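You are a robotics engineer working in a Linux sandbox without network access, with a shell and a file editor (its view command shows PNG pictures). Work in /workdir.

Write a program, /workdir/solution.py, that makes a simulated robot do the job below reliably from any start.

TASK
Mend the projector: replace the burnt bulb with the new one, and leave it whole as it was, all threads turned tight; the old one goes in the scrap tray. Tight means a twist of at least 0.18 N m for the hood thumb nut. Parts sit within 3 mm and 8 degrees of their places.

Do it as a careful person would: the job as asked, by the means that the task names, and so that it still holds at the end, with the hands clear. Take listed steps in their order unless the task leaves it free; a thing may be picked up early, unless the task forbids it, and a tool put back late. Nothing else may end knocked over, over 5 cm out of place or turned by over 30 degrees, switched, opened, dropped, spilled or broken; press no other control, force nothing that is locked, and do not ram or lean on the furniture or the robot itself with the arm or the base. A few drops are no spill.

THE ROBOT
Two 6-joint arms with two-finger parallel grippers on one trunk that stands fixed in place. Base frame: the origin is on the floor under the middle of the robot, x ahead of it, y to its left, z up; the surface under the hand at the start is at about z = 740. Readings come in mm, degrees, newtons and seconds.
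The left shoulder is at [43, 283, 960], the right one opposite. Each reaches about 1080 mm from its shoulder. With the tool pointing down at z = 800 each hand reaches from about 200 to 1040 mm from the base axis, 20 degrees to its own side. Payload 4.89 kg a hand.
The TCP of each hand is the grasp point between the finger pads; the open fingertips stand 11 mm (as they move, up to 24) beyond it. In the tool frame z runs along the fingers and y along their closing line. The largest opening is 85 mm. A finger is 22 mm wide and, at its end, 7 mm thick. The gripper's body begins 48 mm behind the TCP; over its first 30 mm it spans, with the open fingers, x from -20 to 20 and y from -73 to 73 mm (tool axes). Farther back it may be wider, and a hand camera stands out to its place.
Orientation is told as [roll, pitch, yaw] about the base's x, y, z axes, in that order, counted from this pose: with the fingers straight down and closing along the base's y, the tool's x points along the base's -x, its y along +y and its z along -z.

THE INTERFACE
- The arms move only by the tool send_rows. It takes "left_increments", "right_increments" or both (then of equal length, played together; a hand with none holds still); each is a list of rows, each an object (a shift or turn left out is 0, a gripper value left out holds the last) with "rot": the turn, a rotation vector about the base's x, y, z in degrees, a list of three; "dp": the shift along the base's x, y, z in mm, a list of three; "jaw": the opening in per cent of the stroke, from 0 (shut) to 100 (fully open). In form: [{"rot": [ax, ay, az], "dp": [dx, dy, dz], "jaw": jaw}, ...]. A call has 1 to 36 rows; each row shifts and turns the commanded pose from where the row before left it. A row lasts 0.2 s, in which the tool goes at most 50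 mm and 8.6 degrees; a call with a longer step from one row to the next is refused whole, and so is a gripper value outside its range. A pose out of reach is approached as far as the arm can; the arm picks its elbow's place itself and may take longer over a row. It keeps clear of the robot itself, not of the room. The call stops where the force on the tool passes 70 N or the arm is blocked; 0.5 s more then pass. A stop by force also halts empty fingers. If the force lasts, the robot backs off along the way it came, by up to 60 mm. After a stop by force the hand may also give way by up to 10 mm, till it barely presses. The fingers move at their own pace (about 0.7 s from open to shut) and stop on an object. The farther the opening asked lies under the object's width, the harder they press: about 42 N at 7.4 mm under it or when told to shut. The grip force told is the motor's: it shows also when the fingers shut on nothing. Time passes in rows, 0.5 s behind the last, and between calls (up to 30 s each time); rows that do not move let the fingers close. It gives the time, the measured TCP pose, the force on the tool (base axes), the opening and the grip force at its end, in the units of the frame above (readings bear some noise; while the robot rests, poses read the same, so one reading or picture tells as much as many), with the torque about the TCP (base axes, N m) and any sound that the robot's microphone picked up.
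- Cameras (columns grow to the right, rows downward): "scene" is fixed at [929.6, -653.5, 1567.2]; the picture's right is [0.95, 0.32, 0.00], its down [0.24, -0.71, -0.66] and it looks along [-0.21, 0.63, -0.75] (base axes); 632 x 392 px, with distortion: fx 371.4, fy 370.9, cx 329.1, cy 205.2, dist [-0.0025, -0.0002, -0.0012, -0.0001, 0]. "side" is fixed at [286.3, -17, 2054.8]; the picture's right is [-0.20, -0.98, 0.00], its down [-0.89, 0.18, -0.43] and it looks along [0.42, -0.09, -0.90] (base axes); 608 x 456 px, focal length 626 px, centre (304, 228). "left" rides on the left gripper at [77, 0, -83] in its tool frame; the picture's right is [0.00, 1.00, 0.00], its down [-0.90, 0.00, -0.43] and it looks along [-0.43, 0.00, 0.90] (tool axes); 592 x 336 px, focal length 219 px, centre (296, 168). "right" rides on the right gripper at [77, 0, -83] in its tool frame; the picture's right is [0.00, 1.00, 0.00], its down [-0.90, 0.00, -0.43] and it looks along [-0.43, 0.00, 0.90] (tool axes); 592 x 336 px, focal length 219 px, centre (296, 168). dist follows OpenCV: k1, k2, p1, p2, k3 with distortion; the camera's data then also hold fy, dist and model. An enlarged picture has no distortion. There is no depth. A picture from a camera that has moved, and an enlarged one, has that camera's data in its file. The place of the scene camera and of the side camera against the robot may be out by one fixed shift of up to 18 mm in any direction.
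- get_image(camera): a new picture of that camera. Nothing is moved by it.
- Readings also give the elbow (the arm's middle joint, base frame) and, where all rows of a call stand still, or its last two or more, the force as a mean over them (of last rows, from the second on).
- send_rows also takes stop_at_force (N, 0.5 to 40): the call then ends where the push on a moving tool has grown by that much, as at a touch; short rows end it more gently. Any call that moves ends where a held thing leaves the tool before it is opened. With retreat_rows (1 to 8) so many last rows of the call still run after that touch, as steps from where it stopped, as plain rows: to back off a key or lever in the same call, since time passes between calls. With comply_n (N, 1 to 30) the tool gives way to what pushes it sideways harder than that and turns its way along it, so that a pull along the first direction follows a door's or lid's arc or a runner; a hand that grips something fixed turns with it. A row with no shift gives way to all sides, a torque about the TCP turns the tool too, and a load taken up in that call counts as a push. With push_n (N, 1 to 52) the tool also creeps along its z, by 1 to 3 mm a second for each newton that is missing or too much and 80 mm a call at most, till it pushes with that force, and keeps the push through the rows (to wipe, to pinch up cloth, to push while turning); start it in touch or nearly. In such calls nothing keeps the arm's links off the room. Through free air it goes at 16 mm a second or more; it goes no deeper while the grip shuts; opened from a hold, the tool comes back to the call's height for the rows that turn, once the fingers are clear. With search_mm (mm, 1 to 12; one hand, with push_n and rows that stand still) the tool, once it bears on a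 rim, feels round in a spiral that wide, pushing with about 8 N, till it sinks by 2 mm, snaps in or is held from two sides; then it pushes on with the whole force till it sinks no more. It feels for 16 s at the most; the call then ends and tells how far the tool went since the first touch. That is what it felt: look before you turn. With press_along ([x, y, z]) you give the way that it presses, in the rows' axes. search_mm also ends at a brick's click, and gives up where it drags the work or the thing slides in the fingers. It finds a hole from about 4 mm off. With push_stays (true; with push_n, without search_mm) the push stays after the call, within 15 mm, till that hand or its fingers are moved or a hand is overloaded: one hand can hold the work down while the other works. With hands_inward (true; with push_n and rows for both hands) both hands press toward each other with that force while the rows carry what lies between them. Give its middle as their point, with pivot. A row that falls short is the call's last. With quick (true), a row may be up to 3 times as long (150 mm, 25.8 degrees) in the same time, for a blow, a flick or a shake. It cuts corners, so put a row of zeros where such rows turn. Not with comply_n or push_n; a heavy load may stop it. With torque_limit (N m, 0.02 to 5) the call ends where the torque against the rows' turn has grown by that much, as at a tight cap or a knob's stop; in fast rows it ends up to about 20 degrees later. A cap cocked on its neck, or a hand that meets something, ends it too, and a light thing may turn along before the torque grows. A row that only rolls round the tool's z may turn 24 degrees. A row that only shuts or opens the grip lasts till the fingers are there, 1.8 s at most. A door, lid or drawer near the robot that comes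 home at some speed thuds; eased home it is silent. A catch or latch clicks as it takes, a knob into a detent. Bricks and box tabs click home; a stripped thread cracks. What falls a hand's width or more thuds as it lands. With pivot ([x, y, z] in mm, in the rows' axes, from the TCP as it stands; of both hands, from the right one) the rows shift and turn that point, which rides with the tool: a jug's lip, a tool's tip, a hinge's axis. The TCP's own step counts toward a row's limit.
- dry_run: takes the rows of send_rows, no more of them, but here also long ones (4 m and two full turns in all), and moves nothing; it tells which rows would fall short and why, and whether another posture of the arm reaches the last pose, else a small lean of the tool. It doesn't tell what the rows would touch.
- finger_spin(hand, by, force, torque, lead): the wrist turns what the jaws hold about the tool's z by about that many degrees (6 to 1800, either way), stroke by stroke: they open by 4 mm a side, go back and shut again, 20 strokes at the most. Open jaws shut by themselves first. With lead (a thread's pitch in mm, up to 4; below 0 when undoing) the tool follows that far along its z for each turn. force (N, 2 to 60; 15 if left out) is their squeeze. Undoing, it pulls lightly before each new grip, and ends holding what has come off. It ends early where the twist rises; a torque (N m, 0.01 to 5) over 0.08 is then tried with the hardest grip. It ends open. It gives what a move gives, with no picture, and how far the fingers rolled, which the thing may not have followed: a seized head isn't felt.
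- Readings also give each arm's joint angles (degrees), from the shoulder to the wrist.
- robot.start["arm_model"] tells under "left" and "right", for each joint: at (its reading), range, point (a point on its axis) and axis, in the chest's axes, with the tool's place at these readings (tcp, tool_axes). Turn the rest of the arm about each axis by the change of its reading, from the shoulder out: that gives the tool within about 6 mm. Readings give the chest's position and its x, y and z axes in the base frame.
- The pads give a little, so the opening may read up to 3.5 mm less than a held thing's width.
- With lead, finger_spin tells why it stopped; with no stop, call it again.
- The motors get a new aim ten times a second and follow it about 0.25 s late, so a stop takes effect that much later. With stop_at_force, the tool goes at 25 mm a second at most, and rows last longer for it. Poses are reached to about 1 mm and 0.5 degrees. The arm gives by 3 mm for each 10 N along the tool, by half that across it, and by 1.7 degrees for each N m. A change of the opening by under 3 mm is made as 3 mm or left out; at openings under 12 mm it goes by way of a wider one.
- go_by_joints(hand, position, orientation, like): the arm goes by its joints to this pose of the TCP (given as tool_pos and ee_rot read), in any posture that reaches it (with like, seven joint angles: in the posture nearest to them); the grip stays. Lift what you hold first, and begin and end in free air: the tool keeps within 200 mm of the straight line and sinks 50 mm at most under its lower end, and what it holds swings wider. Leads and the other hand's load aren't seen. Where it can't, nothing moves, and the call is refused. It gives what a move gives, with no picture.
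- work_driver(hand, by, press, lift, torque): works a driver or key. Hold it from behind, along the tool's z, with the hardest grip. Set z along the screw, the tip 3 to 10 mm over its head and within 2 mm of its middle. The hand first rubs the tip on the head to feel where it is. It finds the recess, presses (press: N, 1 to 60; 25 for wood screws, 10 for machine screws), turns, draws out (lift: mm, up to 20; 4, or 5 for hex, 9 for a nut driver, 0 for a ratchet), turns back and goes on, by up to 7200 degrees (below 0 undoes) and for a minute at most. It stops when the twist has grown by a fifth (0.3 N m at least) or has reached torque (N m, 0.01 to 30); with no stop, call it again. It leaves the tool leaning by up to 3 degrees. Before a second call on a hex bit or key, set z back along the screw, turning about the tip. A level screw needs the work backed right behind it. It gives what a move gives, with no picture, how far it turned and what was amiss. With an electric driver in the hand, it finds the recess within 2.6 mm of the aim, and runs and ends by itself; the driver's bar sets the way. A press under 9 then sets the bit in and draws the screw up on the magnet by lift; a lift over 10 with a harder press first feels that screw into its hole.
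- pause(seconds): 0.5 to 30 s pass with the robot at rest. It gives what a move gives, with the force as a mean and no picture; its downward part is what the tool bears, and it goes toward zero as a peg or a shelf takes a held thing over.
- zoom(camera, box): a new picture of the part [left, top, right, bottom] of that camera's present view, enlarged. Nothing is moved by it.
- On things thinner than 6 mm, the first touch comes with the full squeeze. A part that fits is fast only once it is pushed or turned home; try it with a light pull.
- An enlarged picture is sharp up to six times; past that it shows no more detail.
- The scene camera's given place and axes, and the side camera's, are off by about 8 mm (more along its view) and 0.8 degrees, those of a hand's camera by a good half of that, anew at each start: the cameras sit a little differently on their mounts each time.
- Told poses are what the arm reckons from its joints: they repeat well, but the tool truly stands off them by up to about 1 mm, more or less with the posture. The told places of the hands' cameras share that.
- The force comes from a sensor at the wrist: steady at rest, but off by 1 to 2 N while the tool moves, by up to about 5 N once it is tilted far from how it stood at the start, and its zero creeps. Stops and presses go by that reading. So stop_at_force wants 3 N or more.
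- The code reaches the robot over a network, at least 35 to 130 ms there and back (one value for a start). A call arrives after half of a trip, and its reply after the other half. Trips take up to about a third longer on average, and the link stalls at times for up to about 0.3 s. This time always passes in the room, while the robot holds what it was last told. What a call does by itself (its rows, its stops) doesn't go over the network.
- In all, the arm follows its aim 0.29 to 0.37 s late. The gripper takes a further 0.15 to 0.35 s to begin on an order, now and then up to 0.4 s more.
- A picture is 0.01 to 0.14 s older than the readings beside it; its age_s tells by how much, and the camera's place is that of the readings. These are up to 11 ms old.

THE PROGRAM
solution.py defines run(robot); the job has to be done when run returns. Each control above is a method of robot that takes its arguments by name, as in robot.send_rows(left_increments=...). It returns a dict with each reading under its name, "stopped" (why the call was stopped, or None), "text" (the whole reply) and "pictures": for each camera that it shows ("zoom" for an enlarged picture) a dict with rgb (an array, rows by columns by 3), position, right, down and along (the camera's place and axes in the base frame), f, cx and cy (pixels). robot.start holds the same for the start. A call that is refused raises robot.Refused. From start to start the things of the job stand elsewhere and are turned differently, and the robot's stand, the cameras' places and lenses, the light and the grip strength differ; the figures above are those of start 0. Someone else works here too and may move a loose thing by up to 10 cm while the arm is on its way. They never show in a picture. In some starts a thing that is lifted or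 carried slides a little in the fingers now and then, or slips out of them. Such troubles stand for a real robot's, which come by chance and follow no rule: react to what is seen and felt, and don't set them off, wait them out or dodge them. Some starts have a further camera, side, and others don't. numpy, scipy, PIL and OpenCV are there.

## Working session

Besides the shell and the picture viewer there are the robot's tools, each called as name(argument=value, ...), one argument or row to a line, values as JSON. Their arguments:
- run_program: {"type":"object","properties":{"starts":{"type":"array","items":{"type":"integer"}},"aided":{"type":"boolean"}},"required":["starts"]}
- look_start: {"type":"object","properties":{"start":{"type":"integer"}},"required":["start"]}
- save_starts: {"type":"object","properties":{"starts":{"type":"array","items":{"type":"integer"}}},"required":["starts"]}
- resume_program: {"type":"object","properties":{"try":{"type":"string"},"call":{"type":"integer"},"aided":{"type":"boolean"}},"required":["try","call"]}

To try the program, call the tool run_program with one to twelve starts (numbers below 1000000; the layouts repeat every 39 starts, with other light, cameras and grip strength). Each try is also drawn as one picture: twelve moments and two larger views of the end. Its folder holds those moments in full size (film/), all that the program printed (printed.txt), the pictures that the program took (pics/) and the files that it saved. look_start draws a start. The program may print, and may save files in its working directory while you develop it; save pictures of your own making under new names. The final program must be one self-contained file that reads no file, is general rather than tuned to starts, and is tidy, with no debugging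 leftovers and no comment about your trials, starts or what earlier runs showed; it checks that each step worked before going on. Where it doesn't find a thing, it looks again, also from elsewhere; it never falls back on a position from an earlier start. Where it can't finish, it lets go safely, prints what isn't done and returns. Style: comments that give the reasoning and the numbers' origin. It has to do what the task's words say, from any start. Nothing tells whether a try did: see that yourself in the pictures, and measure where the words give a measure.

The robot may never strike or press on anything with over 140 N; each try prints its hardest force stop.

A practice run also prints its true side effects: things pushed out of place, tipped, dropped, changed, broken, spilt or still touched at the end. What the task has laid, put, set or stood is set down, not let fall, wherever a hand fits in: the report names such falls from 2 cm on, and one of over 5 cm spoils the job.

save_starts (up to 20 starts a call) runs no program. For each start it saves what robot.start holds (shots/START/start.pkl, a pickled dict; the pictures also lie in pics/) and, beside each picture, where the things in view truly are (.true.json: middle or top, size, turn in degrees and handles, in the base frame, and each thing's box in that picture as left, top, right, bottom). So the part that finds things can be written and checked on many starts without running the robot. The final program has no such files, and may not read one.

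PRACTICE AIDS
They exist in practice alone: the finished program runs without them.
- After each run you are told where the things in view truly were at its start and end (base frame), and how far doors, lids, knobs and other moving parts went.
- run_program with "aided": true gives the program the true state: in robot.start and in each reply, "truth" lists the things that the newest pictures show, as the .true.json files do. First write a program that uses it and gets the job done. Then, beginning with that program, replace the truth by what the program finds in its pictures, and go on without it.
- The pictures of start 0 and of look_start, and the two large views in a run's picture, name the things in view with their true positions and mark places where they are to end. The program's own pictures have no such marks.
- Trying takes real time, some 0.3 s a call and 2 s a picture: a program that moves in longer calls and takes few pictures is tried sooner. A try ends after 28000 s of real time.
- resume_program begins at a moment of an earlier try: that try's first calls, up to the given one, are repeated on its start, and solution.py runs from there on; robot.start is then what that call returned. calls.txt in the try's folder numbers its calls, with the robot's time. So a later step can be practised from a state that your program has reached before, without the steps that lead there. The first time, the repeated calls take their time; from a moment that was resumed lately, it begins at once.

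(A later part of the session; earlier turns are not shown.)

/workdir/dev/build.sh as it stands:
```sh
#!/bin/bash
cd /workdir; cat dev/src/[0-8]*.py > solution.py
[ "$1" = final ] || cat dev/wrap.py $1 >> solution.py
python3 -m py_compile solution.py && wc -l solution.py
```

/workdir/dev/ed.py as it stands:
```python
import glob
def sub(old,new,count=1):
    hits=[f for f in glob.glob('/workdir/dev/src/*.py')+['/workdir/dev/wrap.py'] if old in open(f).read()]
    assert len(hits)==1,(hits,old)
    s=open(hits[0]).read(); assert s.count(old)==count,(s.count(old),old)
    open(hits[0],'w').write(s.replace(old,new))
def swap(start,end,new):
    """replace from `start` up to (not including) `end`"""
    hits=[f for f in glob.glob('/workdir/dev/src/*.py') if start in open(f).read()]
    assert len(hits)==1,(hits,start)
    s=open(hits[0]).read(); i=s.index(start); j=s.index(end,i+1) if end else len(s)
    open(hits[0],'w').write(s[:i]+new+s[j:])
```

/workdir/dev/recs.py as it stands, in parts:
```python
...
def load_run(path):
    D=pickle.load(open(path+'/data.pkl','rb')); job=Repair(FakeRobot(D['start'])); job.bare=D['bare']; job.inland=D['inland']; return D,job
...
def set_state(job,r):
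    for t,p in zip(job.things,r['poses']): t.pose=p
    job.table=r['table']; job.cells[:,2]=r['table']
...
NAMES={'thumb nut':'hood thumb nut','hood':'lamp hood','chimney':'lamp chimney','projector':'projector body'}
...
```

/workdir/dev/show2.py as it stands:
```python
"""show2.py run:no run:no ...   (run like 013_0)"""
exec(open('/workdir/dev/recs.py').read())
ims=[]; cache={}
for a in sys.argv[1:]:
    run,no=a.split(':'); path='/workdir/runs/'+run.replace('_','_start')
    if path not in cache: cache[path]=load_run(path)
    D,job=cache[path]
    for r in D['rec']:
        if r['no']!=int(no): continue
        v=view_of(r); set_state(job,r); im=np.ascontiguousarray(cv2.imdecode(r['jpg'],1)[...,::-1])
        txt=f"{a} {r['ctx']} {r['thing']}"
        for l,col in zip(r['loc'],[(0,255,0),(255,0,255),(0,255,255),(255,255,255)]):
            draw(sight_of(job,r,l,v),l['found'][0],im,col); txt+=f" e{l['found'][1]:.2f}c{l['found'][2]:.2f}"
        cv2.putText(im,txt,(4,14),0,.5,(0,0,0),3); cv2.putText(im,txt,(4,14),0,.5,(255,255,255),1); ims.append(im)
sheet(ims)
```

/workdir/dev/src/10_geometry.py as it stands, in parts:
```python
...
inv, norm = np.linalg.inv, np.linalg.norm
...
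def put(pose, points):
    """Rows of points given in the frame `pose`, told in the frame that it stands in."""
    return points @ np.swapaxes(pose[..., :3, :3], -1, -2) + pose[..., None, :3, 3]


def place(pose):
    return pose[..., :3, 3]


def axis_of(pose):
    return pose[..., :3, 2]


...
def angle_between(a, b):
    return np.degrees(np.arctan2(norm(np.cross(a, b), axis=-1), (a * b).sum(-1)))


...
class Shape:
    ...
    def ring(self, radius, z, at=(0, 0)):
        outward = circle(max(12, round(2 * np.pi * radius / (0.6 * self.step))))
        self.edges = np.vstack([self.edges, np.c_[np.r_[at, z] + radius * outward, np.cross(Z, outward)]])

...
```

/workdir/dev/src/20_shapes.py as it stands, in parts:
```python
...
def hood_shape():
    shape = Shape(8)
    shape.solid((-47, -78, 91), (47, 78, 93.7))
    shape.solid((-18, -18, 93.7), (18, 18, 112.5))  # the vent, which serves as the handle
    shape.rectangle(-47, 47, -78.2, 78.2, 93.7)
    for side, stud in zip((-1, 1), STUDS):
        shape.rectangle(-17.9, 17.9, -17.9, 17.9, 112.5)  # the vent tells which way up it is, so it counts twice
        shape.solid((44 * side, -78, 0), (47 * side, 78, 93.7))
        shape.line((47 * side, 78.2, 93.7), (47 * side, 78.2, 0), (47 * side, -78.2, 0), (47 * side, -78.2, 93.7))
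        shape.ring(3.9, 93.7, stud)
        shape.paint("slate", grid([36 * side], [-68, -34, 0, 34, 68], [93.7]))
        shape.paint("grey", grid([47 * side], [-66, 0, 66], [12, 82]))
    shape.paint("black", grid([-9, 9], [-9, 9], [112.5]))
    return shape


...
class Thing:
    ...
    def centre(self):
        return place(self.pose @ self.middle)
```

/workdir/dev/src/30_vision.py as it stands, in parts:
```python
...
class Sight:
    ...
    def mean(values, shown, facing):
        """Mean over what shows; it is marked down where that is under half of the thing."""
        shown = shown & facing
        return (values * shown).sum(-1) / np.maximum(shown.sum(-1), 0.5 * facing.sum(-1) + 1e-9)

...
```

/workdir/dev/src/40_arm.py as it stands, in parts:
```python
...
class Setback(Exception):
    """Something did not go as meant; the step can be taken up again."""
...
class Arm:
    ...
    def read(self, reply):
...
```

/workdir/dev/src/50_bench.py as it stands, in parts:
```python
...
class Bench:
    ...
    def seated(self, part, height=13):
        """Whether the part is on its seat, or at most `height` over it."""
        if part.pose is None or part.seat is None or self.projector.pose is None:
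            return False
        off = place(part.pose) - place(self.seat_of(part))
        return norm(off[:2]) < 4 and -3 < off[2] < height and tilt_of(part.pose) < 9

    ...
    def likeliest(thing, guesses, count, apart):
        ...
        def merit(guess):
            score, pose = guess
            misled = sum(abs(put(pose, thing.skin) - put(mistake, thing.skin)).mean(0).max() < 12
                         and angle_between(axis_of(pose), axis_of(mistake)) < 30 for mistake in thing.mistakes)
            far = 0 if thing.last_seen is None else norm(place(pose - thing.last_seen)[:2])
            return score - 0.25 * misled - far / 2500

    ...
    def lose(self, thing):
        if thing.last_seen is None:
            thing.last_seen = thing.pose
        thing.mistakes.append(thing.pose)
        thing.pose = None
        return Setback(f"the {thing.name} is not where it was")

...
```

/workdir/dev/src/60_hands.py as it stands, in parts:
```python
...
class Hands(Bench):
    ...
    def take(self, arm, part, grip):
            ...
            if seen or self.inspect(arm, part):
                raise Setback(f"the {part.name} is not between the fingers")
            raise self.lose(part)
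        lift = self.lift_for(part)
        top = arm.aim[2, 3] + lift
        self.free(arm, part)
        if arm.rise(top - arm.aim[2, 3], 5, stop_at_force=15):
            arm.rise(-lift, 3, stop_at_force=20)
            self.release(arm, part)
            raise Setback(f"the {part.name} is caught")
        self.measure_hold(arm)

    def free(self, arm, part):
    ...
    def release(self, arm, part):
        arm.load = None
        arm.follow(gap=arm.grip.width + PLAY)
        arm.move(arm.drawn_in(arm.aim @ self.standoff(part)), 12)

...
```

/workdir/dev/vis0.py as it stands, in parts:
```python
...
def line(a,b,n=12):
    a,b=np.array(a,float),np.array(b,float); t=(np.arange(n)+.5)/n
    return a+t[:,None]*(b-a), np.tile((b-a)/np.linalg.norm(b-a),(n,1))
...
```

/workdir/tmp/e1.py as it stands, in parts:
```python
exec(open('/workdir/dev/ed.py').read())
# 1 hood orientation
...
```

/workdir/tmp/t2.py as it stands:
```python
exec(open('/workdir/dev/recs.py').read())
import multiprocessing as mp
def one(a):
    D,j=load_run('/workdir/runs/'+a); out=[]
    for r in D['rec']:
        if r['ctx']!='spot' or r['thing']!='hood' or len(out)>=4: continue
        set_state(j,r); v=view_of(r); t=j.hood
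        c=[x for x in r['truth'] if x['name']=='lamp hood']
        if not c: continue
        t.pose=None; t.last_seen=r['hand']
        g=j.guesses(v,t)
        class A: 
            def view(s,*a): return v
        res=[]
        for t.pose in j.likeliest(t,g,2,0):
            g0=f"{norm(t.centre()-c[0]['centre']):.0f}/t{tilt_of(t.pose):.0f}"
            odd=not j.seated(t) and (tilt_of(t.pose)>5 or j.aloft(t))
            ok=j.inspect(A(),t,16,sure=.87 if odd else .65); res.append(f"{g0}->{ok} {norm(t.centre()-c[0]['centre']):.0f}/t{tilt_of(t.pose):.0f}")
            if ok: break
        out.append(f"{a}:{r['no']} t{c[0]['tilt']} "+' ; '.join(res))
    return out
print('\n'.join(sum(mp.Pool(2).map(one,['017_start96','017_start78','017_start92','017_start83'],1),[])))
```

```bash
cd /workdir; cat > tmp/e22.py <<'EOF'
exec(open('/workdir/dev/ed.py').read())
sub('''        shape.ring(3.9, 93.7, stud)
''','''        for x, z in ((47, 73.5), (48.5, 73.5), (48.5, 29.5)):  # its outer ribs tell a wall from the like-sized top
            shape.line((x * side, -54, z), (x * side, 54, z))
        shape.ring(3.9, 93.7, stud)
''')
sub('''            misled = sum(abs(put(pose, thing.skin) - put(mistake, thing.skin)).mean(0).max() < 12
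                         and angle_between(axis_of(pose), axis_of(mistake)) < 30 for mistake in thing.mistakes)''',
'''            misled = sum(norm(place((pose - mistake) @ thing.middle)) < 12
                         and angle_between(axis_of(pose), axis_of(mistake)) < 30 for mistake in thing.mistakes)''')
sub('''            self.release(arm, part)
            raise Setback(f"the fingers did not close on the {part.name}")''','''            self.release(arm, part)
            if not self.seated(part):
                self.lose(part)
            raise Setback(f"the fingers did not close on the {part.name}")''')
EOF
python3 tmp/e22.py; sed -i "s/\['017_start96','017_start78','017_start92','017_start83'\]/sys.argv[1:]/; s/len(out)>=4/len(out)>=3/" tmp/t2.py; OMP_NUM_THREADS=1 timeout 570 python3 tmp/t2.py 020_start157 020_start165 017_start90 017_start94 017_start87
```

```text
020_start157:352 t0 1/t0->True 1/t0
020_start157:353 t0 385/t31->False 385/t31 ; 370/t30->False 370/t30
020_start157:366 t0 1/t0->True 1/t0
020_start165:376 t0 0/t0->True 1/t0
020_start165:377 t0 312/t38->False 312/t38 ; 340/t31->False 340/t31
017_start90:172 t90 0/t90->True 0/t90
017_start90:173 t90 215/t27->False 215/t27 ; 239/t35->False 239/t35
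017_start94:172 t90 2/t90->True 2/t90
017_start94:173 t90 188/t26->False 188/t26 ; 205/t34->False 205/t34
017_start94:386 t0 1/t0->True 1/t0
017_start87:178 t180 237/t30->False 237/t30 ; 241/t27->False 241/t27
017_start87:179 t180 240/t35->False 240/t35 ; 255/t35->False 255/t35
017_start87:183 t180 0/t180->True 1/t180
```

```bash
cd /workdir; sed -i 's/^SEED=1/SEED=2/' dev/drop2.py; dev/build.sh dev/drop2.py
```

```text
1833 solution.py
```

run_program(
  starts=[157,78,96,90,195,199,200,203,207,209,211,213],
  aided=true,
)

```text
start 157: the program did not end by itself; ended at 16806 s after 1131 calls; force stops 0; side effects: pj hood on the floor; picture: runs/021_start157/film.png
truly, at the start (base frame, mm): lamp hood middle [880.0, 202.0, 830.0], turned -90.0 degrees; new bulb middle [752.0, 101.0, 752.0], turned 153.0 degrees; hood thumb nut middle [904.0, 256.0, 876.0], turned -90.0 degrees; hood thumb nut middle [856.0, 148.0, 876.0], turned -90.0 degrees; scrap tray top [907.0, -106.0, 744.0], turned -83.0 degrees
truly, at the end (base frame, mm): lamp chimney middle [880.0, 202.0, 812.0], turned -90.0 degrees; lamp hood middle [156.0, 746.0, 47.0], turned -168.0 degrees; new bulb middle [880.0, 202.0, 806.0], turned -146.0 degrees; hood thumb nut middle [830.0, 380.0, 749.0], turned -117.0 degrees; hood thumb nut middle [730.0, 230.0, 749.0], turned -126.0 degrees; burnt bulb middle [907.0, -107.0, 757.0], turned -83.0 degrees; scrap tray top [907.0, -106.0, 744.0], turned -83.0 degrees; projector body middle [880.0, 140.0, 809.0], turned -90.0 degrees

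start 78: the program ran to its end; ended at 1550 s after 657 calls; force stops 0; side effects: none; picture: runs/021_start78/film.png
truly, at the start (base frame, mm): lamp hood middle [830.0, 52.0, 830.0], turned -90.0 degrees; new bulb middle [671.0, -256.0, 752.0], turned -125.0 degrees; hood thumb nut middle [854.0, 106.0, 876.0], turned -90.0 degrees; hood thumb nut middle [806.0, -2.0, 876.0], turned -90.0 degrees; scrap tray top [950.0, -316.0, 744.0], turned -68.0 degrees
truly, at the end (base frame, mm): lamp hood middle [830.0, 52.0, 830.0], turned -90.0 degrees; new bulb middle [830.0, 52.0, 806.0], turned -105.0 degrees; hood thumb nut middle [854.0, 106.0, 876.0], turned 23.0 degrees; hood thumb nut middle [806.0, -2.0, 876.0], turned -122.0 degrees; burnt bulb middle [951.0, -320.0, 757.0], turned -99.0 degrees; scrap tray top [950.0, -316.0, 744.0], turned -68.0 degrees
374:DROP hood [676. 176. 950.] | 381:!the hood slipped out of the fingers. | 498:DROP chimney [830.  52. 850.] | 504:!the chimney slipped out of the fingers. | 769:DROP new bulb [830.  52. 808.] | 808:!the chimney is not where it was. | 1031:!the thumb nut slipped out of the fingers. | 1081:!the thumb nut slipped out of the fingers. | 1189:!the thumb nut is not where it was. | 1356:T 0.32 N m. | 1509:T 0.30 N m. | 1550:OK

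start 96: the program ran to its end; ended at 1854 s after 696 calls; force stops 0; side effects: none; picture: runs/021_start96/film.png
truly, at the start (base frame, mm): lamp hood middle [780.0, 152.0, 830.0], turned -90.0 degrees; new bulb middle [639.0, 20.0, 752.0], turned 157.0 degrees; hood thumb nut middle [804.0, 206.0, 876.0], turned -90.0 degrees; hood thumb nut middle [756.0, 98.0, 876.0], turned -90.0 degrees; scrap tray top [870.0, -246.0, 744.0], turned 81.0 degrees; scrap tray middle [870.0, -246.0, 754.0], turned 81.0 degrees; projector body middle [780.0, 90.0, 809.0], turned -90.0 degrees
truly, at the end (base frame, mm): lamp chimney middle [601.0, 270.0, 780.0], turned -106.0 degrees; lamp hood middle [800.0, 362.0, 797.0], turned -59.0 degrees; new bulb middle [871.0, -246.0, 756.0], turned -84.0 degrees; hood thumb nut middle [966.0, 474.0, 753.0], turned 79.0 degrees; hood thumb nut middle [621.0, 130.0, 749.0], turned -128.0 degrees; burnt bulb middle [560.0, 20.0, 774.0], turned -65.0 degrees; scrap tray top [870.0, -246.0, 744.0], turned 81.0 degrees
194:DROP thumb nut [804. 240. 902.] | 201:!the thumb nut slipped out of the fingers. | 357:DROP hood [772. 361. 950.] | 364:!the hood slipped out of the fingers. | 524:DROP burnt bulb [617. 109. 852.] | 530:!the burnt bulb slipped out of the fingers. | 619:DROP burnt bulb [616.  40. 805.] | 626:!the burnt bulb slipped out of the fingers. | 708:!the new bulb is not where it was. | 767:!the new bulb is not where it was. | 864:!the new bulb is not where it was. | 1085:!not found: new bulb. | 1299:!not found: new bulb. | 1461:!the new bulb needs another grip. | 1461:!no hand can get at the new bulb. | 1644:!not found: new bulb. | 1844:!not found: new bulb. | 1854:Not done, not in its final place: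 new bulb, chimney, hood, thumb nut, thumb nut.

start 90: the program ran to its end; ended at 1483 s after 575 calls; force stops 0; side effects: none; picture: runs/021_start90/film.png
truly, at the start (base frame, mm): lamp hood middle [730.0, 152.0, 830.0], turned -90.0 degrees; new bulb middle [584.0, 148.0, 752.0], turned -158.0 degrees; hood thumb nut middle [754.0, 206.0, 876.0], turned -90.0 degrees; hood thumb nut middle [706.0, 98.0, 876.0], turned -90.0 degrees; scrap tray top [798.0, -194.0, 744.0], turned -24.0 degrees; projector body middle [730.0, 90.0, 809.0], turned -90.0 degrees
truly, at the end (base frame, mm): lamp chimney middle [730.0, 152.0, 812.0], turned -105.0 degrees; lamp hood middle [729.0, 152.0, 830.0], turned -90.0 degrees; new bulb middle [730.0, 152.0, 806.0], turned 146.0 degrees; hood thumb nut middle [754.0, 206.0, 876.0], turned 16.0 degrees; hood thumb nut middle [706.0, 98.0, 876.0], turned 55.0 degrees; burnt bulb middle [801.0, -194.0, 756.0], turned -84.0 degrees; scrap tray top [798.0, -194.0, 744.0], turned -24.0 degrees
321:DROP thumb nut [585.  34. 901.] | 328:!the thumb nut slipped out of the fingers. | 366:DROP hood [710. 171. 951.] | 373:!the hood slipped out of the fingers. | 676:DROP chimney [731. 152. 859.] | 682:!the chimney slipped out of the fingers. | 925:DROP new bulb [494. -92. 787.] | 932:!the new bulb slipped out of the fingers. | 1301:T 0.31 N m. | 1444:T 0.32 N m. | 1483:OK

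start 195: the program ran to its end; ended at 1789 s after 706 calls; force stops 0; side effects: none; picture: runs/021_start195/film.png
truly, at the start (base frame, mm): lamp hood middle [830.0, 52.0, 830.0], turned -90.0 degrees; new bulb middle [671.0, -256.0, 752.0], turned -125.0 degrees; hood thumb nut middle [854.0, 106.0, 876.0], turned -90.0 degrees; hood thumb nut middle [806.0, -2.0, 876.0], turned -90.0 degrees; scrap tray top [950.0, -316.0, 744.0], turned -68.0 degrees
truly, at the end (base frame, mm): lamp chimney middle [831.0, 52.0, 812.0], turned 143.0 degrees; lamp hood middle [830.0, 52.0, 830.0], turned -90.0 degrees; new bulb middle [830.0, 52.0, 806.0], turned -175.0 degrees; hood thumb nut middle [854.0, 106.0, 876.0], turned 20.0 degrees; hood thumb nut middle [806.0, -2.0, 876.0], turned 20.0 degrees; burnt bulb middle [950.0, -314.0, 757.0], turned -98.0 degrees; scrap tray top [950.0, -316.0, 744.0], turned -68.0 degrees
384:DROP hood [716. 131. 949.] | 391:!the hood slipped out of the fingers. | 513:DROP chimney [806.  35. 942.] | 520:!the chimney slipped out of the fingers. | 669:DROP new bulb [ 643. -228.  799.] | 676:!the new bulb slipped out of the fingers. | 735:DROP new bulb [ 623. -200.  792.] | 741:!the new bulb slipped out of the fingers. | 928:!the chimney needs another grip. | 928:!no hand can get at the chimney. | 1018:!the chimney is not where it was. | 1102:!no hand can get at the chimney. | 1588:T 0.31 N m. | 1748:T 0.29 N m. | 1789:OK

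start 199: the program ran to its end; ended at 1249 s after 488 calls; force stops 0; side effects: none; picture: runs/021_start199/film.png
truly, at the start (base frame, mm): lamp hood middle [880.0, 202.0, 830.0], turned -90.0 degrees; new bulb middle [710.0, -35.0, 752.0], turned -171.0 degrees; hood thumb nut middle [904.0, 256.0, 876.0], turned -90.0 degrees; hood thumb nut middle [856.0, 148.0, 876.0], turned -90.0 degrees; scrap tray top [913.0, -178.0, 744.0], turned 10.0 degrees
truly, at the end (base frame, mm): lamp chimney middle [792.0, 137.0, 762.0], turned -171.0 degrees; lamp hood middle [721.0, 387.0, 797.0], turned -84.0 degrees; new bulb middle [880.0, 202.0, 806.0], turned 0.0 degrees; hood thumb nut middle [830.0, 380.0, 749.0], turned -121.0 degrees; hood thumb nut middle [640.0, 140.0, 749.0], turned -155.0 degrees; burnt bulb middle [912.0, -179.0, 757.0], turned -65.0 degrees; scrap tray top [913.0, -178.0, 744.0], turned 10.0 degrees
356:DROP hood [746. 352. 951.] | 362:!the hood slipped out of the fingers. | 479:DROP chimney [880. 201. 842.] | 485:!the chimney slipped out of the fingers. | 534:!the chimney slipped out of the fingers. | 691:DROP burnt bulb [620.  70. 789.] | 701:DROP burnt bulb [ 841. -119.  823.] | 707:!the burnt bulb slipped out of the fingers. | 942:!the chimney is not where it was. | 973:!no hand can get at the chimney. | 1017:!no hand can get at the chimney. | 1030:!no hand can get at the chimney. | 1052:!no hand can get at the chimney. | 1131:!no hand can get at the chimney. | 1168:!no hand can get at the chimney. | 1200:!no hand can get at the chimney. | 1231:!no hand can get at the chimney. | 1248:Not done, not in its final place: chimney, hood, thumb nut, thumb nut.

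start 200: the program ran to its end; ended at 1016 s after 374 calls; force stops 0; side effects: none; picture: runs/021_start200/film.png
truly, at the start (base frame, mm): lamp hood middle [830.0, 102.0, 830.0], turned -90.0 degrees; new bulb middle [693.0, 38.0, 752.0], turned -135.0 degrees; hood thumb nut middle [854.0, 156.0, 876.0], turned -90.0 degrees; hood thumb nut middle [806.0, 48.0, 876.0], turned -90.0 degrees; scrap tray top [836.0, -230.0, 744.0], turned -118.0 degrees
truly, at the end (base frame, mm): lamp chimney middle [628.0, 214.0, 762.0], turned -155.0 degrees; lamp hood middle [630.0, 340.0, 797.0], turned -83.0 degrees; new bulb middle [830.0, 102.0, 806.0], turned 90.0 degrees; hood thumb nut middle [820.0, 280.0, 749.0], turned -120.0 degrees; hood thumb nut middle [680.0, 149.0, 749.0], turned -121.0 degrees; burnt bulb middle [835.0, -230.0, 756.0], turned -118.0 degrees; scrap tray top [836.0, -230.0, 744.0], turned -118.0 degrees
349:DROP hood [811. 124. 950.] | 356:!the hood slipped out of the fingers. | 906:DROP chimney [788.  60. 942.] | 913:!the chimney slipped out of the fingers. | 995:!the left hand has no free way. | 995:!the left hand has no free way. | 995:!the left hand has no free way. | 995:!the left hand has no free way. | 995:!the left hand has no free way. | 995:!the left hand has no free way. | 995:!the left hand has no free way. | 995:!the left hand has no free way. | 995:!the left hand has no free way. | 1016:Not done, not in its final place: chimney, hood, thumb nut, thumb nut.

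start 203: the program ran to its end; ended at 1650 s after 606 calls; force stops 0; side effects: pj nut1 was dropped, not set down; pj hood was dropped, not set down; pj nut2 was dropped, not set down; picture: runs/021_start203/film.png
truly, at the start (base frame, mm): lamp hood middle [780.0, 202.0, 830.0], turned -90.0 degrees; new bulb middle [673.0, -143.0, 752.0], turned 28.0 degrees; hood thumb nut middle [804.0, 256.0, 876.0], turned -90.0 degrees; hood thumb nut middle [756.0, 148.0, 876.0], turned -90.0 degrees; scrap tray top [896.0, -181.0, 744.0], turned -61.0 degrees; projector body middle [780.0, 140.0, 809.0], turned -90.0 degrees
truly, at the end (base frame, mm): lamp chimney middle [781.0, 202.0, 812.0], turned -90.0 degrees; lamp hood middle [780.0, 202.0, 830.0], turned -90.0 degrees; new bulb middle [780.0, 202.0, 806.0], turned -120.0 degrees; hood thumb nut middle [804.0, 256.0, 876.0], turned 50.0 degrees; hood thumb nut middle [756.0, 148.0, 876.0], turned 128.0 degrees; burnt bulb middle [899.0, -181.0, 757.0], turned -75.0 degrees; scrap tray top [896.0, -181.0, 744.0], turned -61.0 degrees
210:DROP thumb nut [800. 367. 900.] | 217:!the thumb nut slipped out of the fingers. | 331:DROP thumb nut [750. 149. 900.] | 338:!the thumb nut slipped out of the fingers. | 378:DROP hood [734. 234. 949.] | 384:!the hood slipped out of the fingers. | 831:DROP burnt bulb [610. -30. 872.] | 838:!the burnt bulb slipped out of the fingers. | 1388:T 0.30 N m. | 1612:T 0.29 N m. | 1650:OK

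start 207: the program did not end by itself; ended at 17243 s after 1384 calls; force stops 0; side effects: none; picture: runs/021_start207/film.png
truly, at the start (base frame, mm): lamp hood middle [730.0, 152.0, 830.0], turned -90.0 degrees; new bulb middle [584.0, 148.0, 752.0], turned -158.0 degrees; hood thumb nut middle [754.0, 206.0, 876.0], turned -90.0 degrees; hood thumb nut middle [706.0, 98.0, 876.0], turned -90.0 degrees; scrap tray top [798.0, -194.0, 744.0], turned -24.0 degrees; projector body middle [730.0, 90.0, 809.0], turned -90.0 degrees
truly, at the end (base frame, mm): lamp chimney middle [731.0, 152.0, 812.0], turned 163.0 degrees; lamp hood middle [553.0, 452.0, 797.0], turned 119.0 degrees; new bulb middle [730.0, 152.0, 806.0], turned -45.0 degrees; hood thumb nut middle [784.0, 316.0, 751.0], turned -78.0 degrees; hood thumb nut middle [570.0, 30.0, 749.0], turned -136.0 degrees; burnt bulb middle [800.0, -193.0, 756.0], turned -159.0 degrees; scrap tray top [798.0, -194.0, 744.0], turned -24.0 degrees; scrap tray middle [798.0, -194.0, 754.0], turned -24.0 degrees

start 209: the program ran to its end; ended at 1305 s after 559 calls; force stops 0; side effects: none; picture: runs/021_start209/film.png
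truly, at the start (base frame, mm): lamp hood middle [730.0, 102.0, 830.0], turned -90.0 degrees; new bulb middle [570.0, 82.0, 752.0], turned -94.0 degrees; hood thumb nut middle [754.0, 156.0, 876.0], turned -90.0 degrees; hood thumb nut middle [706.0, 48.0, 876.0], turned -90.0 degrees; scrap tray top [843.0, -238.0, 744.0], turned -97.0 degrees; projector body middle [730.0, 40.0, 809.0], turned -90.0 degrees
truly, at the end (base frame, mm): lamp chimney middle [730.0, 102.0, 812.0], turned -90.0 degrees; lamp hood middle [730.0, 102.0, 830.0], turned -90.0 degrees; new bulb middle [729.0, 102.0, 806.0], turned -90.0 degrees; hood thumb nut middle [753.0, 156.0, 876.0], turned 17.0 degrees; hood thumb nut middle [706.0, 48.0, 876.0], turned 18.0 degrees; burnt bulb middle [845.0, -238.0, 757.0], turned -81.0 degrees; scrap tray top [843.0, -238.0, 744.0], turned -97.0 degrees
366:DROP hood [540. 272. 951.] | 373:!the hood slipped out of the fingers. | 546:DROP burnt bulb [ 561. -160.  786.] | 553:!the burnt bulb came down on something. | 554:DROP burnt bulb [ 527. -193.  807.] | 561:!the burnt bulb slipped out of the fingers. | 581:!the right hand has no free way. | 611:DROP burnt bulb [ 607. -204.  800.] | 618:!the burnt bulb slipped out of the fingers. | 1124:T 0.31 N m. | 1267:T 0.30 N m. | 1305:OK

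start 211: the program ran to its end; ended at 1618 s after 576 calls; force stops 0; side effects: none; picture: runs/021_start211/film.png
truly, at the start (base frame, mm): lamp hood middle [780.0, 252.0, 830.0], turned -90.0 degrees; new bulb middle [643.0, 69.0, 752.0], turned 178.0 degrees; hood thumb nut middle [804.0, 306.0, 876.0], turned -90.0 degrees; hood thumb nut middle [756.0, 198.0, 876.0], turned -90.0 degrees; scrap tray top [890.0, -167.0, 744.0], turned -68.0 degrees; projector body middle [780.0, 190.0, 809.0], turned -90.0 degrees
truly, at the end (base frame, mm): lamp hood middle [780.0, 252.0, 830.0], turned -90.0 degrees; new bulb middle [780.0, 252.0, 806.0], turned 95.0 degrees; hood thumb nut middle [804.0, 306.0, 876.0], turned 17.0 degrees; hood thumb nut middle [756.0, 198.0, 876.0], turned 16.0 degrees; burnt bulb middle [889.0, -169.0, 757.0], turned -128.0 degrees; scrap tray top [890.0, -167.0, 744.0], turned -68.0 degrees
343:DROP hood [716. 308. 950.] | 350:!the hood slipped out of the fingers. | 813:DROP chimney [600. 360. 869.] | 820:!the chimney slipped out of the fingers. | 877:DROP burnt bulb [608. 136. 899.] | 884:!the burnt bulb slipped out of the fingers. | 1041:DROP new bulb [743. 210. 950.] | 1047:!the new bulb slipped out of the fingers. | 1434:T 0.34 N m. | 1580:T 0.35 N m. | 1618:OK

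start 213: the program ran to its end; ended at 8267 s after 705 calls; force stops 0; side effects: none; picture: runs/021_start213/film.png
truly, at the start (base frame, mm): lamp hood middle [780.0, 152.0, 830.0], turned -90.0 degrees; new bulb middle [639.0, 20.0, 752.0], turned 157.0 degrees; hood thumb nut middle [804.0, 206.0, 876.0], turned -90.0 degrees; hood thumb nut middle [756.0, 98.0, 876.0], turned -90.0 degrees; scrap tray top [870.0, -246.0, 744.0], turned 81.0 degrees
truly, at the end (base frame, mm): lamp chimney middle [780.0, 152.0, 812.0], turned -90.0 degrees; lamp hood middle [561.0, 329.0, 797.0], turned 139.0 degrees; new bulb middle [780.0, 152.0, 806.0], turned -60.0 degrees; hood thumb nut middle [801.0, 330.0, 749.0], turned -123.0 degrees; hood thumb nut middle [615.0, 93.0, 749.0], turned 111.0 degrees; burnt bulb middle [866.0, -237.0, 757.0], turned -90.0 degrees; scrap tray top [870.0, -246.0, 744.0], turned 81.0 degrees; projector body middle [780.0, 90.0, 809.0], turned -90.0 degrees
358:DROP hood [695. 227. 950.] | 365:!the hood slipped out of the fingers. | 599:DROP burnt bulb [ 868. -242.  768.] | 605:DROP burnt bulb [ 868. -242.  787.] | 612:!the burnt bulb slipped out of the fingers. | 814:!the hood is not where it was. | 3100:!not found: hood. | 5501:!not found: hood. | 8094:!the hood is not where it was. | 8118:!the right hand has no free way. | 8118:!the right hand has no free way. | 8118:!the right hand has no free way. | 8118:!the right hand has no free way. | 8118:!the right hand has no free way. | 8118:The right hand stays where it is: the right hand has no free way. | 8267:Not done, not in its final place: hood, thumb nut, thumb nut.
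```

```bash
cd /workdir; for r in 157 207; do grep '##' runs/021_start$r/log.txt | cut -c1-120; echo; done; dev/lg 021_start213 780 1300 | cut -c1-150 | head -40; ls -la runs/021*/data.pkl | awk '{print $5/1e6,$9}'
```

```text
## 350 DROP hood [746. 353. 950.]
## 357 Setback: the hood slipped out of the fingers.
## 2314 Setback: not found: hood.
## 4252 Setback: not found: hood.
## 6296 Setback: not found: hood.
## 7952 DROP burnt bulb [698. 145. 850.]
## 7959 Setback: the burnt bulb slipped out of the fingers.
## 8066 DROP new bulb [727.  83. 787.]
## 8072 Setback: the new bulb slipped out of the fingers.
## 8121 DROP new bulb [724.  99. 792.]
## 8128 Setback: the new bulb slipped out of the fingers.
## 8337 Setback: no hand can get at the hood.
## 10176 Setback: not found: hood.
## 12181 Setback: not found: hood.
## 13544 Setback: the hood is not where it was.
## 15320 Setback: not found: hood.

## 356 DROP hood [541. 321. 950.]
## 363 Setback: the hood slipped out of the fingers.
## 858 DROP burnt bulb [480. 177. 868.]
## 864 Setback: the burnt bulb slipped out of the fingers.
## 1087 DROP chimney [560. 290. 828.]
## 1094 Setback: the chimney slipped out of the fingers.
## 1137 DROP chimney [580. 273. 912.]
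## 1144 Setback: the chimney slipped out of the fingers.
## 1312 Setback: the hood is not between the fingers.
## 1319 Setback: the hood is not where it was.
## 1972 Setback: the hood is not where it was.
## 2166 Setback: the hood is not where it was.
## 3504 Setback: the hood is not where it was.
## 5632 Setback: the hood is not where it was.
## 5818 Setback: the hood is not where it was.
## 6078 Setback: the hood is not where it was.
## 7414 Setback: the hood is not where it was.
## 9157 Setback: the hood is not where it was.
## 9613 Setback: the hood is not where it was.
## 11622 Setback: not found: hood.
## 13598 Setback: not found: hood.
## 15674 Setback: not found: hood.
## 16207 Setback: the hood is not where it was.
## 16353 Setback: the hood is not where it was.
## 16532 Setback: the hood is not where it was.

 787 locate 337 [6. 1.4 9. 0. 0. 0.] -> [0.4 0. -0.5 0. 0. 0.] e0.96 c0.93
 787 < measure_hold chimney None [779.3 151.1 851.9] tilt0 b-0 err [-0.9 -0.7 0.9] truetilt 0
 788 > insert left [779.9 151.5 771.8] tilt0 b-0
 802 locate 344 [6. 6. 0. 0. 0. 0.] -> [0.2 0.3 0. 0. 0. 0.] e1.00 c0.93
 802 < inspect chimney True [780.1 151.8 771.8] tilt0 b-0 err [0.1 -0.2 -0.2] truetilt 0
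 802 > mount hood
 802 <plan hood left grip0 -> [779.9 151.5 772.8] tilt0 b-0
 802 > gauge
 802 > vantage left [779.9 151.5 886.8] 70 []
 807 locate 348 [15. 15. 0. 0. 0. 3.8] -> [-0.5 -0.2 0. 0. 0. 0.1] e0.84 c0.99
 807 < inspect projector True [779.4 151.3 739.8] tilt0 b-0 err [-0.6 -0.7 -0.2] truetilt 0
 807 locate 349 [5. 5. 0. 0. 0. 0.] -> [0.4 0.1 0. 0. 0. 0.] e1.00 c1.00
 807 locate 350 [5. 5. 0. 0. 0. 0.] -> [0.5 0.2 0. 0. 0. 0.] e1.00 c1.00
 807 locate 351 [6. 6. 0. 0. 0. 0.] -> [0.1 0.2 0. 0. 0. 0.] e0.97 c0.84
 807 < inspect chimney True [780. 151.6 771.8] tilt0 b-0 err [0. -0.4 -0.2] truetilt 0
 807 <plan hood left grip0 -> [779.9 151.4 772.8] tilt0 b-0
 807 > take left hood grip0w36
 814 locate 355 [15. 15. 0. 0. 0. 8.] -> [-0.4 0.7 0. 0. 0. 0.] e0.53 c0.93
 814 locate 355 [15. 15. 8. 12. 12. 8.] -> [-0.5 0.6 -0.7 -0.1 -0.3 0.] e0.61 c0.93
 814 < inspect hood False [628.7 191.6 739.8] tilt0 b-0 err [9.7 -0.4 10.3] truetilt 90 cpu29.2
## 814 Setback: the hood is not where it was.
 814 > seek hood
 849 locate 362 [16. 16. 0. 0. 0. 8.5] -> [2.7 -3.2 0. 0. 0. -2.2] e0.43 c1.00
 849 locate 362 [16. 16. 8. 12. 12. 8.5] -> [17.1 -0.9 0.1 0.9 2. -2.1] e0.77 c1.00
 849 < inspect hood False [509.5 190. 786.8] tilt90 b2 err [-52. 0. -0.2] truetilt 90 cpu18.3
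 849 locate 363 [16. 16. 0. 0. 0. 8.5] -> [-3.3 -4.9 0. 0. 0. 3.4] e0.28 c1.00
 849 locate 363 [16. 16. 8. 12. 12. 8.5] -> [30.6 0.2 -7.7 0.8 -29.2 3.3] e0.52 c1.00
 849 < inspect hood False [704.1 188.1 843.7] tilt146 b177 err [53. -2. 9.] truetilt 90 cpu25.6
 849 < spot hood None None true [([619.0, 192.0, 787.0], 90)] cpu149.3
 987 locate 368 [16. 16. 0. 0. 0. 8.5] -> [-1. 7.7 0. 0. 0. -2.3] e0.36 c1.00
 987 locate 368 [16. 16. 8. 12. 12. 8.5] -> [-1.8 6.5 -18.5 5.7 -13.8 -1.2] e0.59 c1.00
 987 < inspect hood False [630.1 182.3 853.7] tilt161 b90 err [11. 9. 12.4] truetilt 90 cpu24.2
 987 locate 369 [16. 16. 0. 0. 0. 8.5] -> [1. 3.9 0. 0. 0. -1.2] e0.45 c0.71
 987 locate 369 [16. 16. 8. 12. 12. 8.5] -> [9.1 -5.2 -22.3 16.3 -5.9 -0.4] e0.62 c1.00
 987 < inspect hood False [632. 183. 854.8] tilt180 b1 err [13. -9. 10.3] truetilt 90 cpu20.2
 987 < spot hood None None true [([619.0, 192.0, 787.0], 90)] cpu148.7
 1128 locate 374 [16. 16. 0. 0. 0. 8.5] -> [22.3 -1.2 0. 0. 0. -1.1] e0.42 c1.00
 1128 locate 374 [16. 16. 8. 12. 12. 8.5] -> [3.4 -1.4 -7.2 4.3 4.7 4.6] e0.43 c1.00
 1128 < inspect hood False [677.1 195.5 843.7] tilt146 b-179 err [26. 3. 9.] truetilt 90 cpu30.0
 1128 locate 375 [16. 16. 0. 0. 0. 8.5] -> [-3.3 -0.8 0. 0. 0. 1.7] e0.45 c1.00
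50.4421 runs/021_start195/data.pkl
42.9298 runs/021_start199/data.pkl
31.4439 runs/021_start200/data.pkl
44.0871 runs/021_start203/data.pkl
38.6349 runs/021_start209/data.pkl
37.255 runs/021_start211/data.pkl
104.406 runs/021_start213/data.pkl
47.5691 runs/021_start78/data.pkl
33.9731 runs/021_start90/data.pkl
86.7351 runs/021_start96/data.pkl
```

```bash
cd /workdir; dev/lg 021_start213 360 480 | cut -c1-150 | head -12; n=$(grep -B2 '< spot hood' runs/021_start213/log.txt | grep locate | head -1 | awk '{print $3}'); OMP_NUM_THREADS=1 python3 dev/show2.py 021_213:$n 021_213:355 021_213:362 021_213:368
```

```text
## 365 Setback: the hood slipped out of the fingers.
 365 > seek hood
 370 locate 174 [16. 16. 0. 0. 0. 8.5] -> [0.7 -0.4 0. 0. 0. 0.2] e0.66 c0.88
 370 < inspect hood True [628.7 191.6 739.8] tilt0 b-0 err [9.7 -0.4 10.3] truetilt 90 cpu1.0
 370 < spot hood None [628.7 191.6 739.8] tilt0 b-0 err [9.7 -0.4 10.3] truetilt 90 cpu105.3
 370 > set_aside chimney
 370 <plan chimney left grip0 -> [680. 390. 739.8] tilt0 b-3
 370 > take left chimney grip0w43
 471 locate 178 [15. 15. 0. 0. 0. 0.] -> [0. -0.2 0. 0. 0. 0.] e0.98 c0.94
 471 < inspect chimney True [779.8 151.5 771.8] tilt0 b-0 err [-0.2 -0.5 -0.2] truetilt 0
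 476 locate 181 [4. 4. 0. 0. 0. 0.] -> [0.3 0.2 0. 0. 0. 0.] e0.99 c0.97
 476 < inspect chimney True [780. 151.8 771.8] tilt0 b-0 err [0. -0.2 -0.2] truetilt 0
```

View /workdir/tmp/show.png

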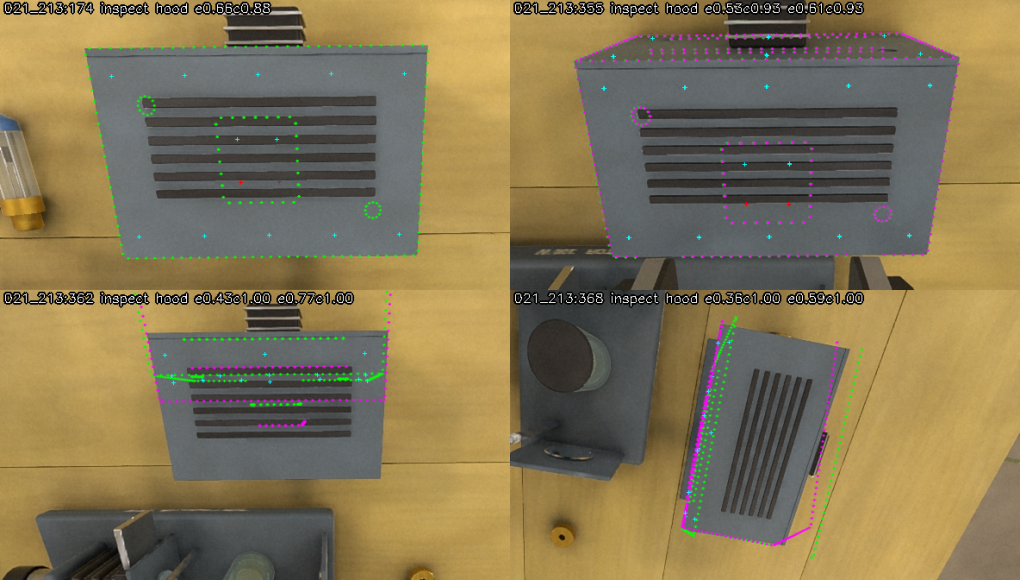

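```bash
cd /workdir; cat > tmp/t6.py <<'EOF'
exec(open('/workdir/dev/recs.py').read())
D,j=load_run('/workdir/runs/021_start213')
r=[r for r in D['rec'] if r['no']==174][0]; set_state(j,r)
for t in j.things: print(t.name,None if t.pose is None else t.centre().round(),[x['centre'] for x in r['truth'] if x['name']==NAMES.get(t.name,t.name) and 'centre' in x])
EOF
python3 tmp/t6.py; dev/lg 021_start207 356 470 | cut -c1-150 | head -8;  dev/lg 021_start207 1290 1980 | cut -c1-150 | grep -v locate | head -30
```

```text
projector [780. 152. 809.] [[780.0, 90.0, 809.0]]
leaflet [998. 117. 870.] [[1011.0, 121.0, 873.0]]
scrap tray [ 867. -246.  753.] []
burnt bulb [780. 152. 806.] [[780.0, 152.0, 806.0]]
new bulb [637.  20. 752.] [[639.0, 20.0, 752.0]]
chimney [780. 152. 812.] [[780.0, 152.0, 812.0]]
hood [628. 192. 797.] [[619.0, 192.0, 787.0]]
thumb nut [621. 130. 749.] [[801.0, 330.0, 749.0], [614.0, 111.0, 753.0]]
thumb nut [801. 330. 749.] [[801.0, 330.0, 749.0], [614.0, 111.0, 753.0]]
## 356 DROP hood [541. 321. 950.]
## 363 Setback: the hood slipped out of the fingers.
 363 > seek hood
 368 locate 174 [16. 16. 0. 0. 0. 8.5] -> [0.7 0.1 0. 0. 0. 0.3] e0.73 c1.00
 368 locate 174 [16. 16. 8. 12. 12. 8.5] -> [0.2 -0.3 -0.6 -1.3 -0.3 1.6] e0.85 c1.00
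 368 < inspect hood False [826.2 380.9 844.2] tilt146 b-166 err [-1. 1. -0.5] truetilt 146 cpu22.8
 368 locate 175 [16. 16. 0. 0. 0. 8.5] -> [1.7 1.3 0. 0. 0. 1.2] e0.69 c1.00
 368 locate 175 [16. 16. 8. 12. 12. 8.5] -> [1.7 -0.3 -2.5 -1.1 -2.5 2.7] e0.84 c1.00
 1293 < inspect chimney True [730.2 151.7 772.2] tilt0 b-0 err [-0.8 -0.3 0.2] truetilt 0
 1293 > mount hood
 1293 < plan hood None [828.1 381.2 844.2] tilt146 b-166 err [1. 1.2 -0.5] truetilt 146
 1293 > set_aside hood
 1293 < plan hood None [828.1 381.2 844.2] tilt146 b-166 err [1. 1.2 -0.5] truetilt 146
 1293 <plan hood left grip135 -> [859.5 497.3 844.2] tilt146 b157
 1293 > take left hood grip135w3
 1303 < inspect hood True [827.5 380.1 844.2] tilt146 b-165 err [0.4 0.1 -0.5] truetilt 146
 1309 < inspect hood True [828.2 376.3 844.2] tilt146 b-166 err [1. -3.5 -0.5] truetilt 146
## 1312 Setback: the hood is not between the fingers.
 1312 > mount hood
 1312 < plan hood None [828.2 376.3 844.2] tilt146 b-166 err [1. -3.5 -0.5] truetilt 146
 1312 > set_aside hood
 1312 < plan hood None [828.2 376.3 844.2] tilt146 b-166 err [1. -3.5 -0.5] truetilt 146
 1312 <plan hood left grip135 -> [859.5 497.3 844.2] tilt146 b157
 1312 > take left hood grip135w3
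 1319 < inspect hood False [828.2 376.3 844.2] tilt146 b-166 err [1. -3.5 -0.5] truetilt 146
## 1319 Setback: the hood is not where it was.
 1319 > seek hood
 1330 < inspect hood False [706.6 165.4 779.5] tilt38 b-127 err [-111. -234.9 27.7] truetilt 146 cpu26.8
 1330 < inspect hood False [709.4 125.2 786.6] tilt37 b140 err [-112.9 -224.9 35.7] truetilt 146 cpu28.4
 1330 < spot hood None None true [([796.0, 372.0, 797.0], 146)] cpu152.2
 1479 < inspect hood False [757.2 359.2 787.2] tilt90 b14 err [17. 1. -9.8] truetilt 146 cpu23.7
 1479 < inspect hood False [800.3 369.7 844.2] tilt146 b10 err [36. 3. -0.5] truetilt 146 cpu23.4
 1479 < spot hood None None true [([796.0, 372.0, 797.0], 146)] cpu104.4
 1590 < inspect hood False [823.1 402.3 844.2] tilt146 b-165 err [-4. 22. -0.5] truetilt 146 cpu26.8
 1590 < inspect hood False [702.1 169.4 817.9] tilt35 b-125 err [-112.9 -229.9 67.7] truetilt 146 cpu27.5
 1590 < spot hood None None true [([796.0, 372.0, 797.0], 146)] cpu141.8
 1736 < inspect hood False [749.8 359.3 844.2] tilt146 b14 err [-15. -5. -0.5] truetilt 146 cpu26.7
 1736 < inspect hood True [826.7 379.9 843.3] tilt145 b-165 err [-1.1 -0.3 -0.9] truetilt 146 cpu27.6
```

```bash
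cd /workdir; dev/lg 021_start96 520 710 | cut -c1-150 | grep -v locate | head -60; dev/lg 021_start200 905 1000 | cut -c1-150 | grep -v locate | head -24
```

```text
 520 < measure_hold burnt bulb None [778.6 152.1 797.6] tilt0 b-0 err [-1.4 0.1 1.6] truetilt 1
 520 > set_down left [510. 80. 740.1] tilt0 b-37
## 524 DROP burnt bulb [617. 109. 852.]
## 530 Setback: the burnt bulb slipped out of the fingers.
 530 > seek burnt bulb
 536 < inspect burnt bulb False [587.3 119.9 752.6] tilt90 b-151 err [0.5 -1.5 -0.4] truetilt 90
 536 < inspect burnt bulb False [540.5 95. 740.1] tilt0 b0 err [-16.5 -10. 21.1] truetilt 90 cpu4.4
 536 < spot burnt bulb None None true [([557.0, 105.0, 753.0], 90)] cpu13.7
 553 < inspect burnt bulb False [586.6 122.6 752.6] tilt90 b-149 err [0.5 0. -0.4] truetilt 90
 553 < inspect burnt bulb False [749.5 68. 851.6] tilt0 b0 err [192.5 -37. 132.6] truetilt 90 cpu5.1
 553 < spot burnt bulb None None true [([557.0, 105.0, 753.0], 90)] cpu14.4
 574 < inspect burnt bulb True [586. 123.6 752.6] tilt90 b-148 err [0.2 0.6 -0.4] truetilt 90
 574 < spot burnt bulb None [586. 123.6 752.6] tilt90 b-148 err [0.2 0.6 -0.4] truetilt 90 cpu9.3
 574 > scrap burnt bulb
 574 <plan burnt bulb right grip90 -> [901.9 -244.5 756.6] tilt90 b-174
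 574 > take right burnt bulb grip90w25
 606 < inspect burnt bulb True [585.5 124. 752.6] tilt90 b-148 err [-0.3 0.9 -0.4] truetilt 90 cpu1.3
 612 < inspect burnt bulb True [585.7 124. 752.6] tilt90 b-148 err [0. 0.8 -0.4] truetilt 90
 616 < measure_hold burnt bulb None [586.4 124.6 771.] tilt90 b-148 err [0.7 1.4 -1.] truetilt 90
## 619 DROP burnt bulb [616. 40. 805.]
## 626 Setback: the burnt bulb slipped out of the fingers.
 626 > seek burnt bulb
 637 < inspect burnt bulb False [669.5 62.7 752.6] tilt90 b-158 err [16. 8. -0.4] truetilt 90 cpu4.8
 637 < inspect burnt bulb True [744.1 -301.3 752.6] tilt90 b-168 err [88.9 -350.7 -0.4] truetilt 90
 637 < spot burnt bulb None [744.1 -301.3 752.6] tilt90 b-168 err [88.9 -350.7 -0.4] truetilt 90 cpu14.2
 637 > scrap burnt bulb
 637 <plan burnt bulb right grip90 -> [901.9 -244.5 756.6] tilt90 b-174
 637 > take right burnt bulb grip90w25
 672 < inspect burnt bulb True [744.7 -300.7 752.6] tilt90 b-167 err [89.5 -350. -0.4] truetilt 90 cpu1.3
 678 < inspect burnt bulb True [745.2 -300.4 752.6] tilt90 b-167 err [90. -350. -0.4] truetilt 90
 682 < measure_hold burnt bulb None [745.3 -299.8 772.3] tilt90 b-167 err [90.1 -349.4 19.3] truetilt 90
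 686 < measure_hold burnt bulb None [901.7 -243.7 795.] tilt90 b-175 err [245.9 -288.9 42.] truetilt 90
 688 < inspect scrap tray True [871.3 -244.8 740.1] tilt0 b81 err [1.3 1.2 -0.9] truetilt 0 cpu1.0
 688 <plan burnt bulb right grip90 -> [905.1 -241.2 756.6] tilt90 b-174
 688 > set_down right [905.1 -241.2 756.6] tilt90 b-174 38
 690 < measure_hold burnt bulb None [905.2 -241.1 794.7] tilt90 b-174 err [249.4 -286.8 41.7] truetilt 90
 700 < inspect burnt bulb True [904.6 -241.6 756.6] tilt90 b-174 err [248.8 -287.2 3.6] truetilt 90
 700 < inspect scrap tray True [871.3 -244.5 740.1] tilt0 b81 err [1.3 1.5 -0.9] truetilt 0
 700 > mount new bulb
 700 < plan new bulb None [671.8 22.2 752.6] tilt90 b-176 err [-233.1 266. -3.4] truetilt 90
 700 > set_aside new bulb
 700 <plan new bulb right grip60 -> [610. -40. 740.1] tilt0 b140
 700 > take right new bulb grip60w25
 708 < inspect new bulb False [671.8 22.2 752.6] tilt90 b-176 err [-233.1 266. -3.4] truetilt 90 cpu1.5
## 708 Setback: the new bulb is not where it was.
 708 > seek new bulb
## 906 DROP chimney [788. 60. 942.]
## 913 Setback: the chimney slipped out of the fingers.
 913 > seek chimney
 918 < inspect chimney False [635.6 194.4 819.6] tilt180 b180 err [7.6 -18.6 17.6] truetilt 90 cpu2.4
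 918 < inspect chimney False [809.2 -68.6 872.9] tilt90 b85 err [184.5 -241.8 110.9] truetilt 90 cpu6.9
 918 < spot chimney None None true [([628.0, 213.0, 762.0], 90)] cpu24.0
 946 < inspect chimney False [610.9 249.2 761.4] tilt90 b-64 err [0.1 0.1 -0.6] truetilt 90 cpu1.2
 946 < inspect chimney True [611. 249. 761.4] tilt90 b-65 err [-0.1 -0.3 -0.6] truetilt 90 cpu1.3
 946 < spot chimney None [611. 249. 761.4] tilt90 b-65 err [-0.1 -0.3 -0.6] truetilt 90 cpu17.6
 946 > mount chimney
 946 < plan chimney None [611. 249. 761.4] tilt90 b-65 err [-0.1 -0.3 -0.6] truetilt 90
 946 > set_aside chimney
 946 <plan chimney left grip45 -> [550. 110. 739.6] tilt0 b-17
 946 > take left chimney grip45w43
 983 < inspect chimney True [611.1 249.7 761.4] tilt90 b-65 err [-0.1 0.4 -0.6] truetilt 90 cpu2.4
 990 < inspect chimney True [611.1 249.7 761.4] tilt90 b-65 err [0. 0.5 -0.6] truetilt 90 cpu1.1
 995 < measure_hold chimney None [611.7 250.4 780.8] tilt90 b-65 err [0.6 0.1 -0.2] truetilt 90
 995 > set_down left [550. 110. 739.6] tilt0 b-17
## 995 Setback: the left hand has no free way.
 995 > mount chimney
 995 > set_aside chimney
 995 <plan chimney left grip45 -> [550. 110. 739.6] tilt0 b-32
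 995 > take left chimney grip45w43
 995 > set_down left [550. 110. 739.6] tilt0 b-32
```

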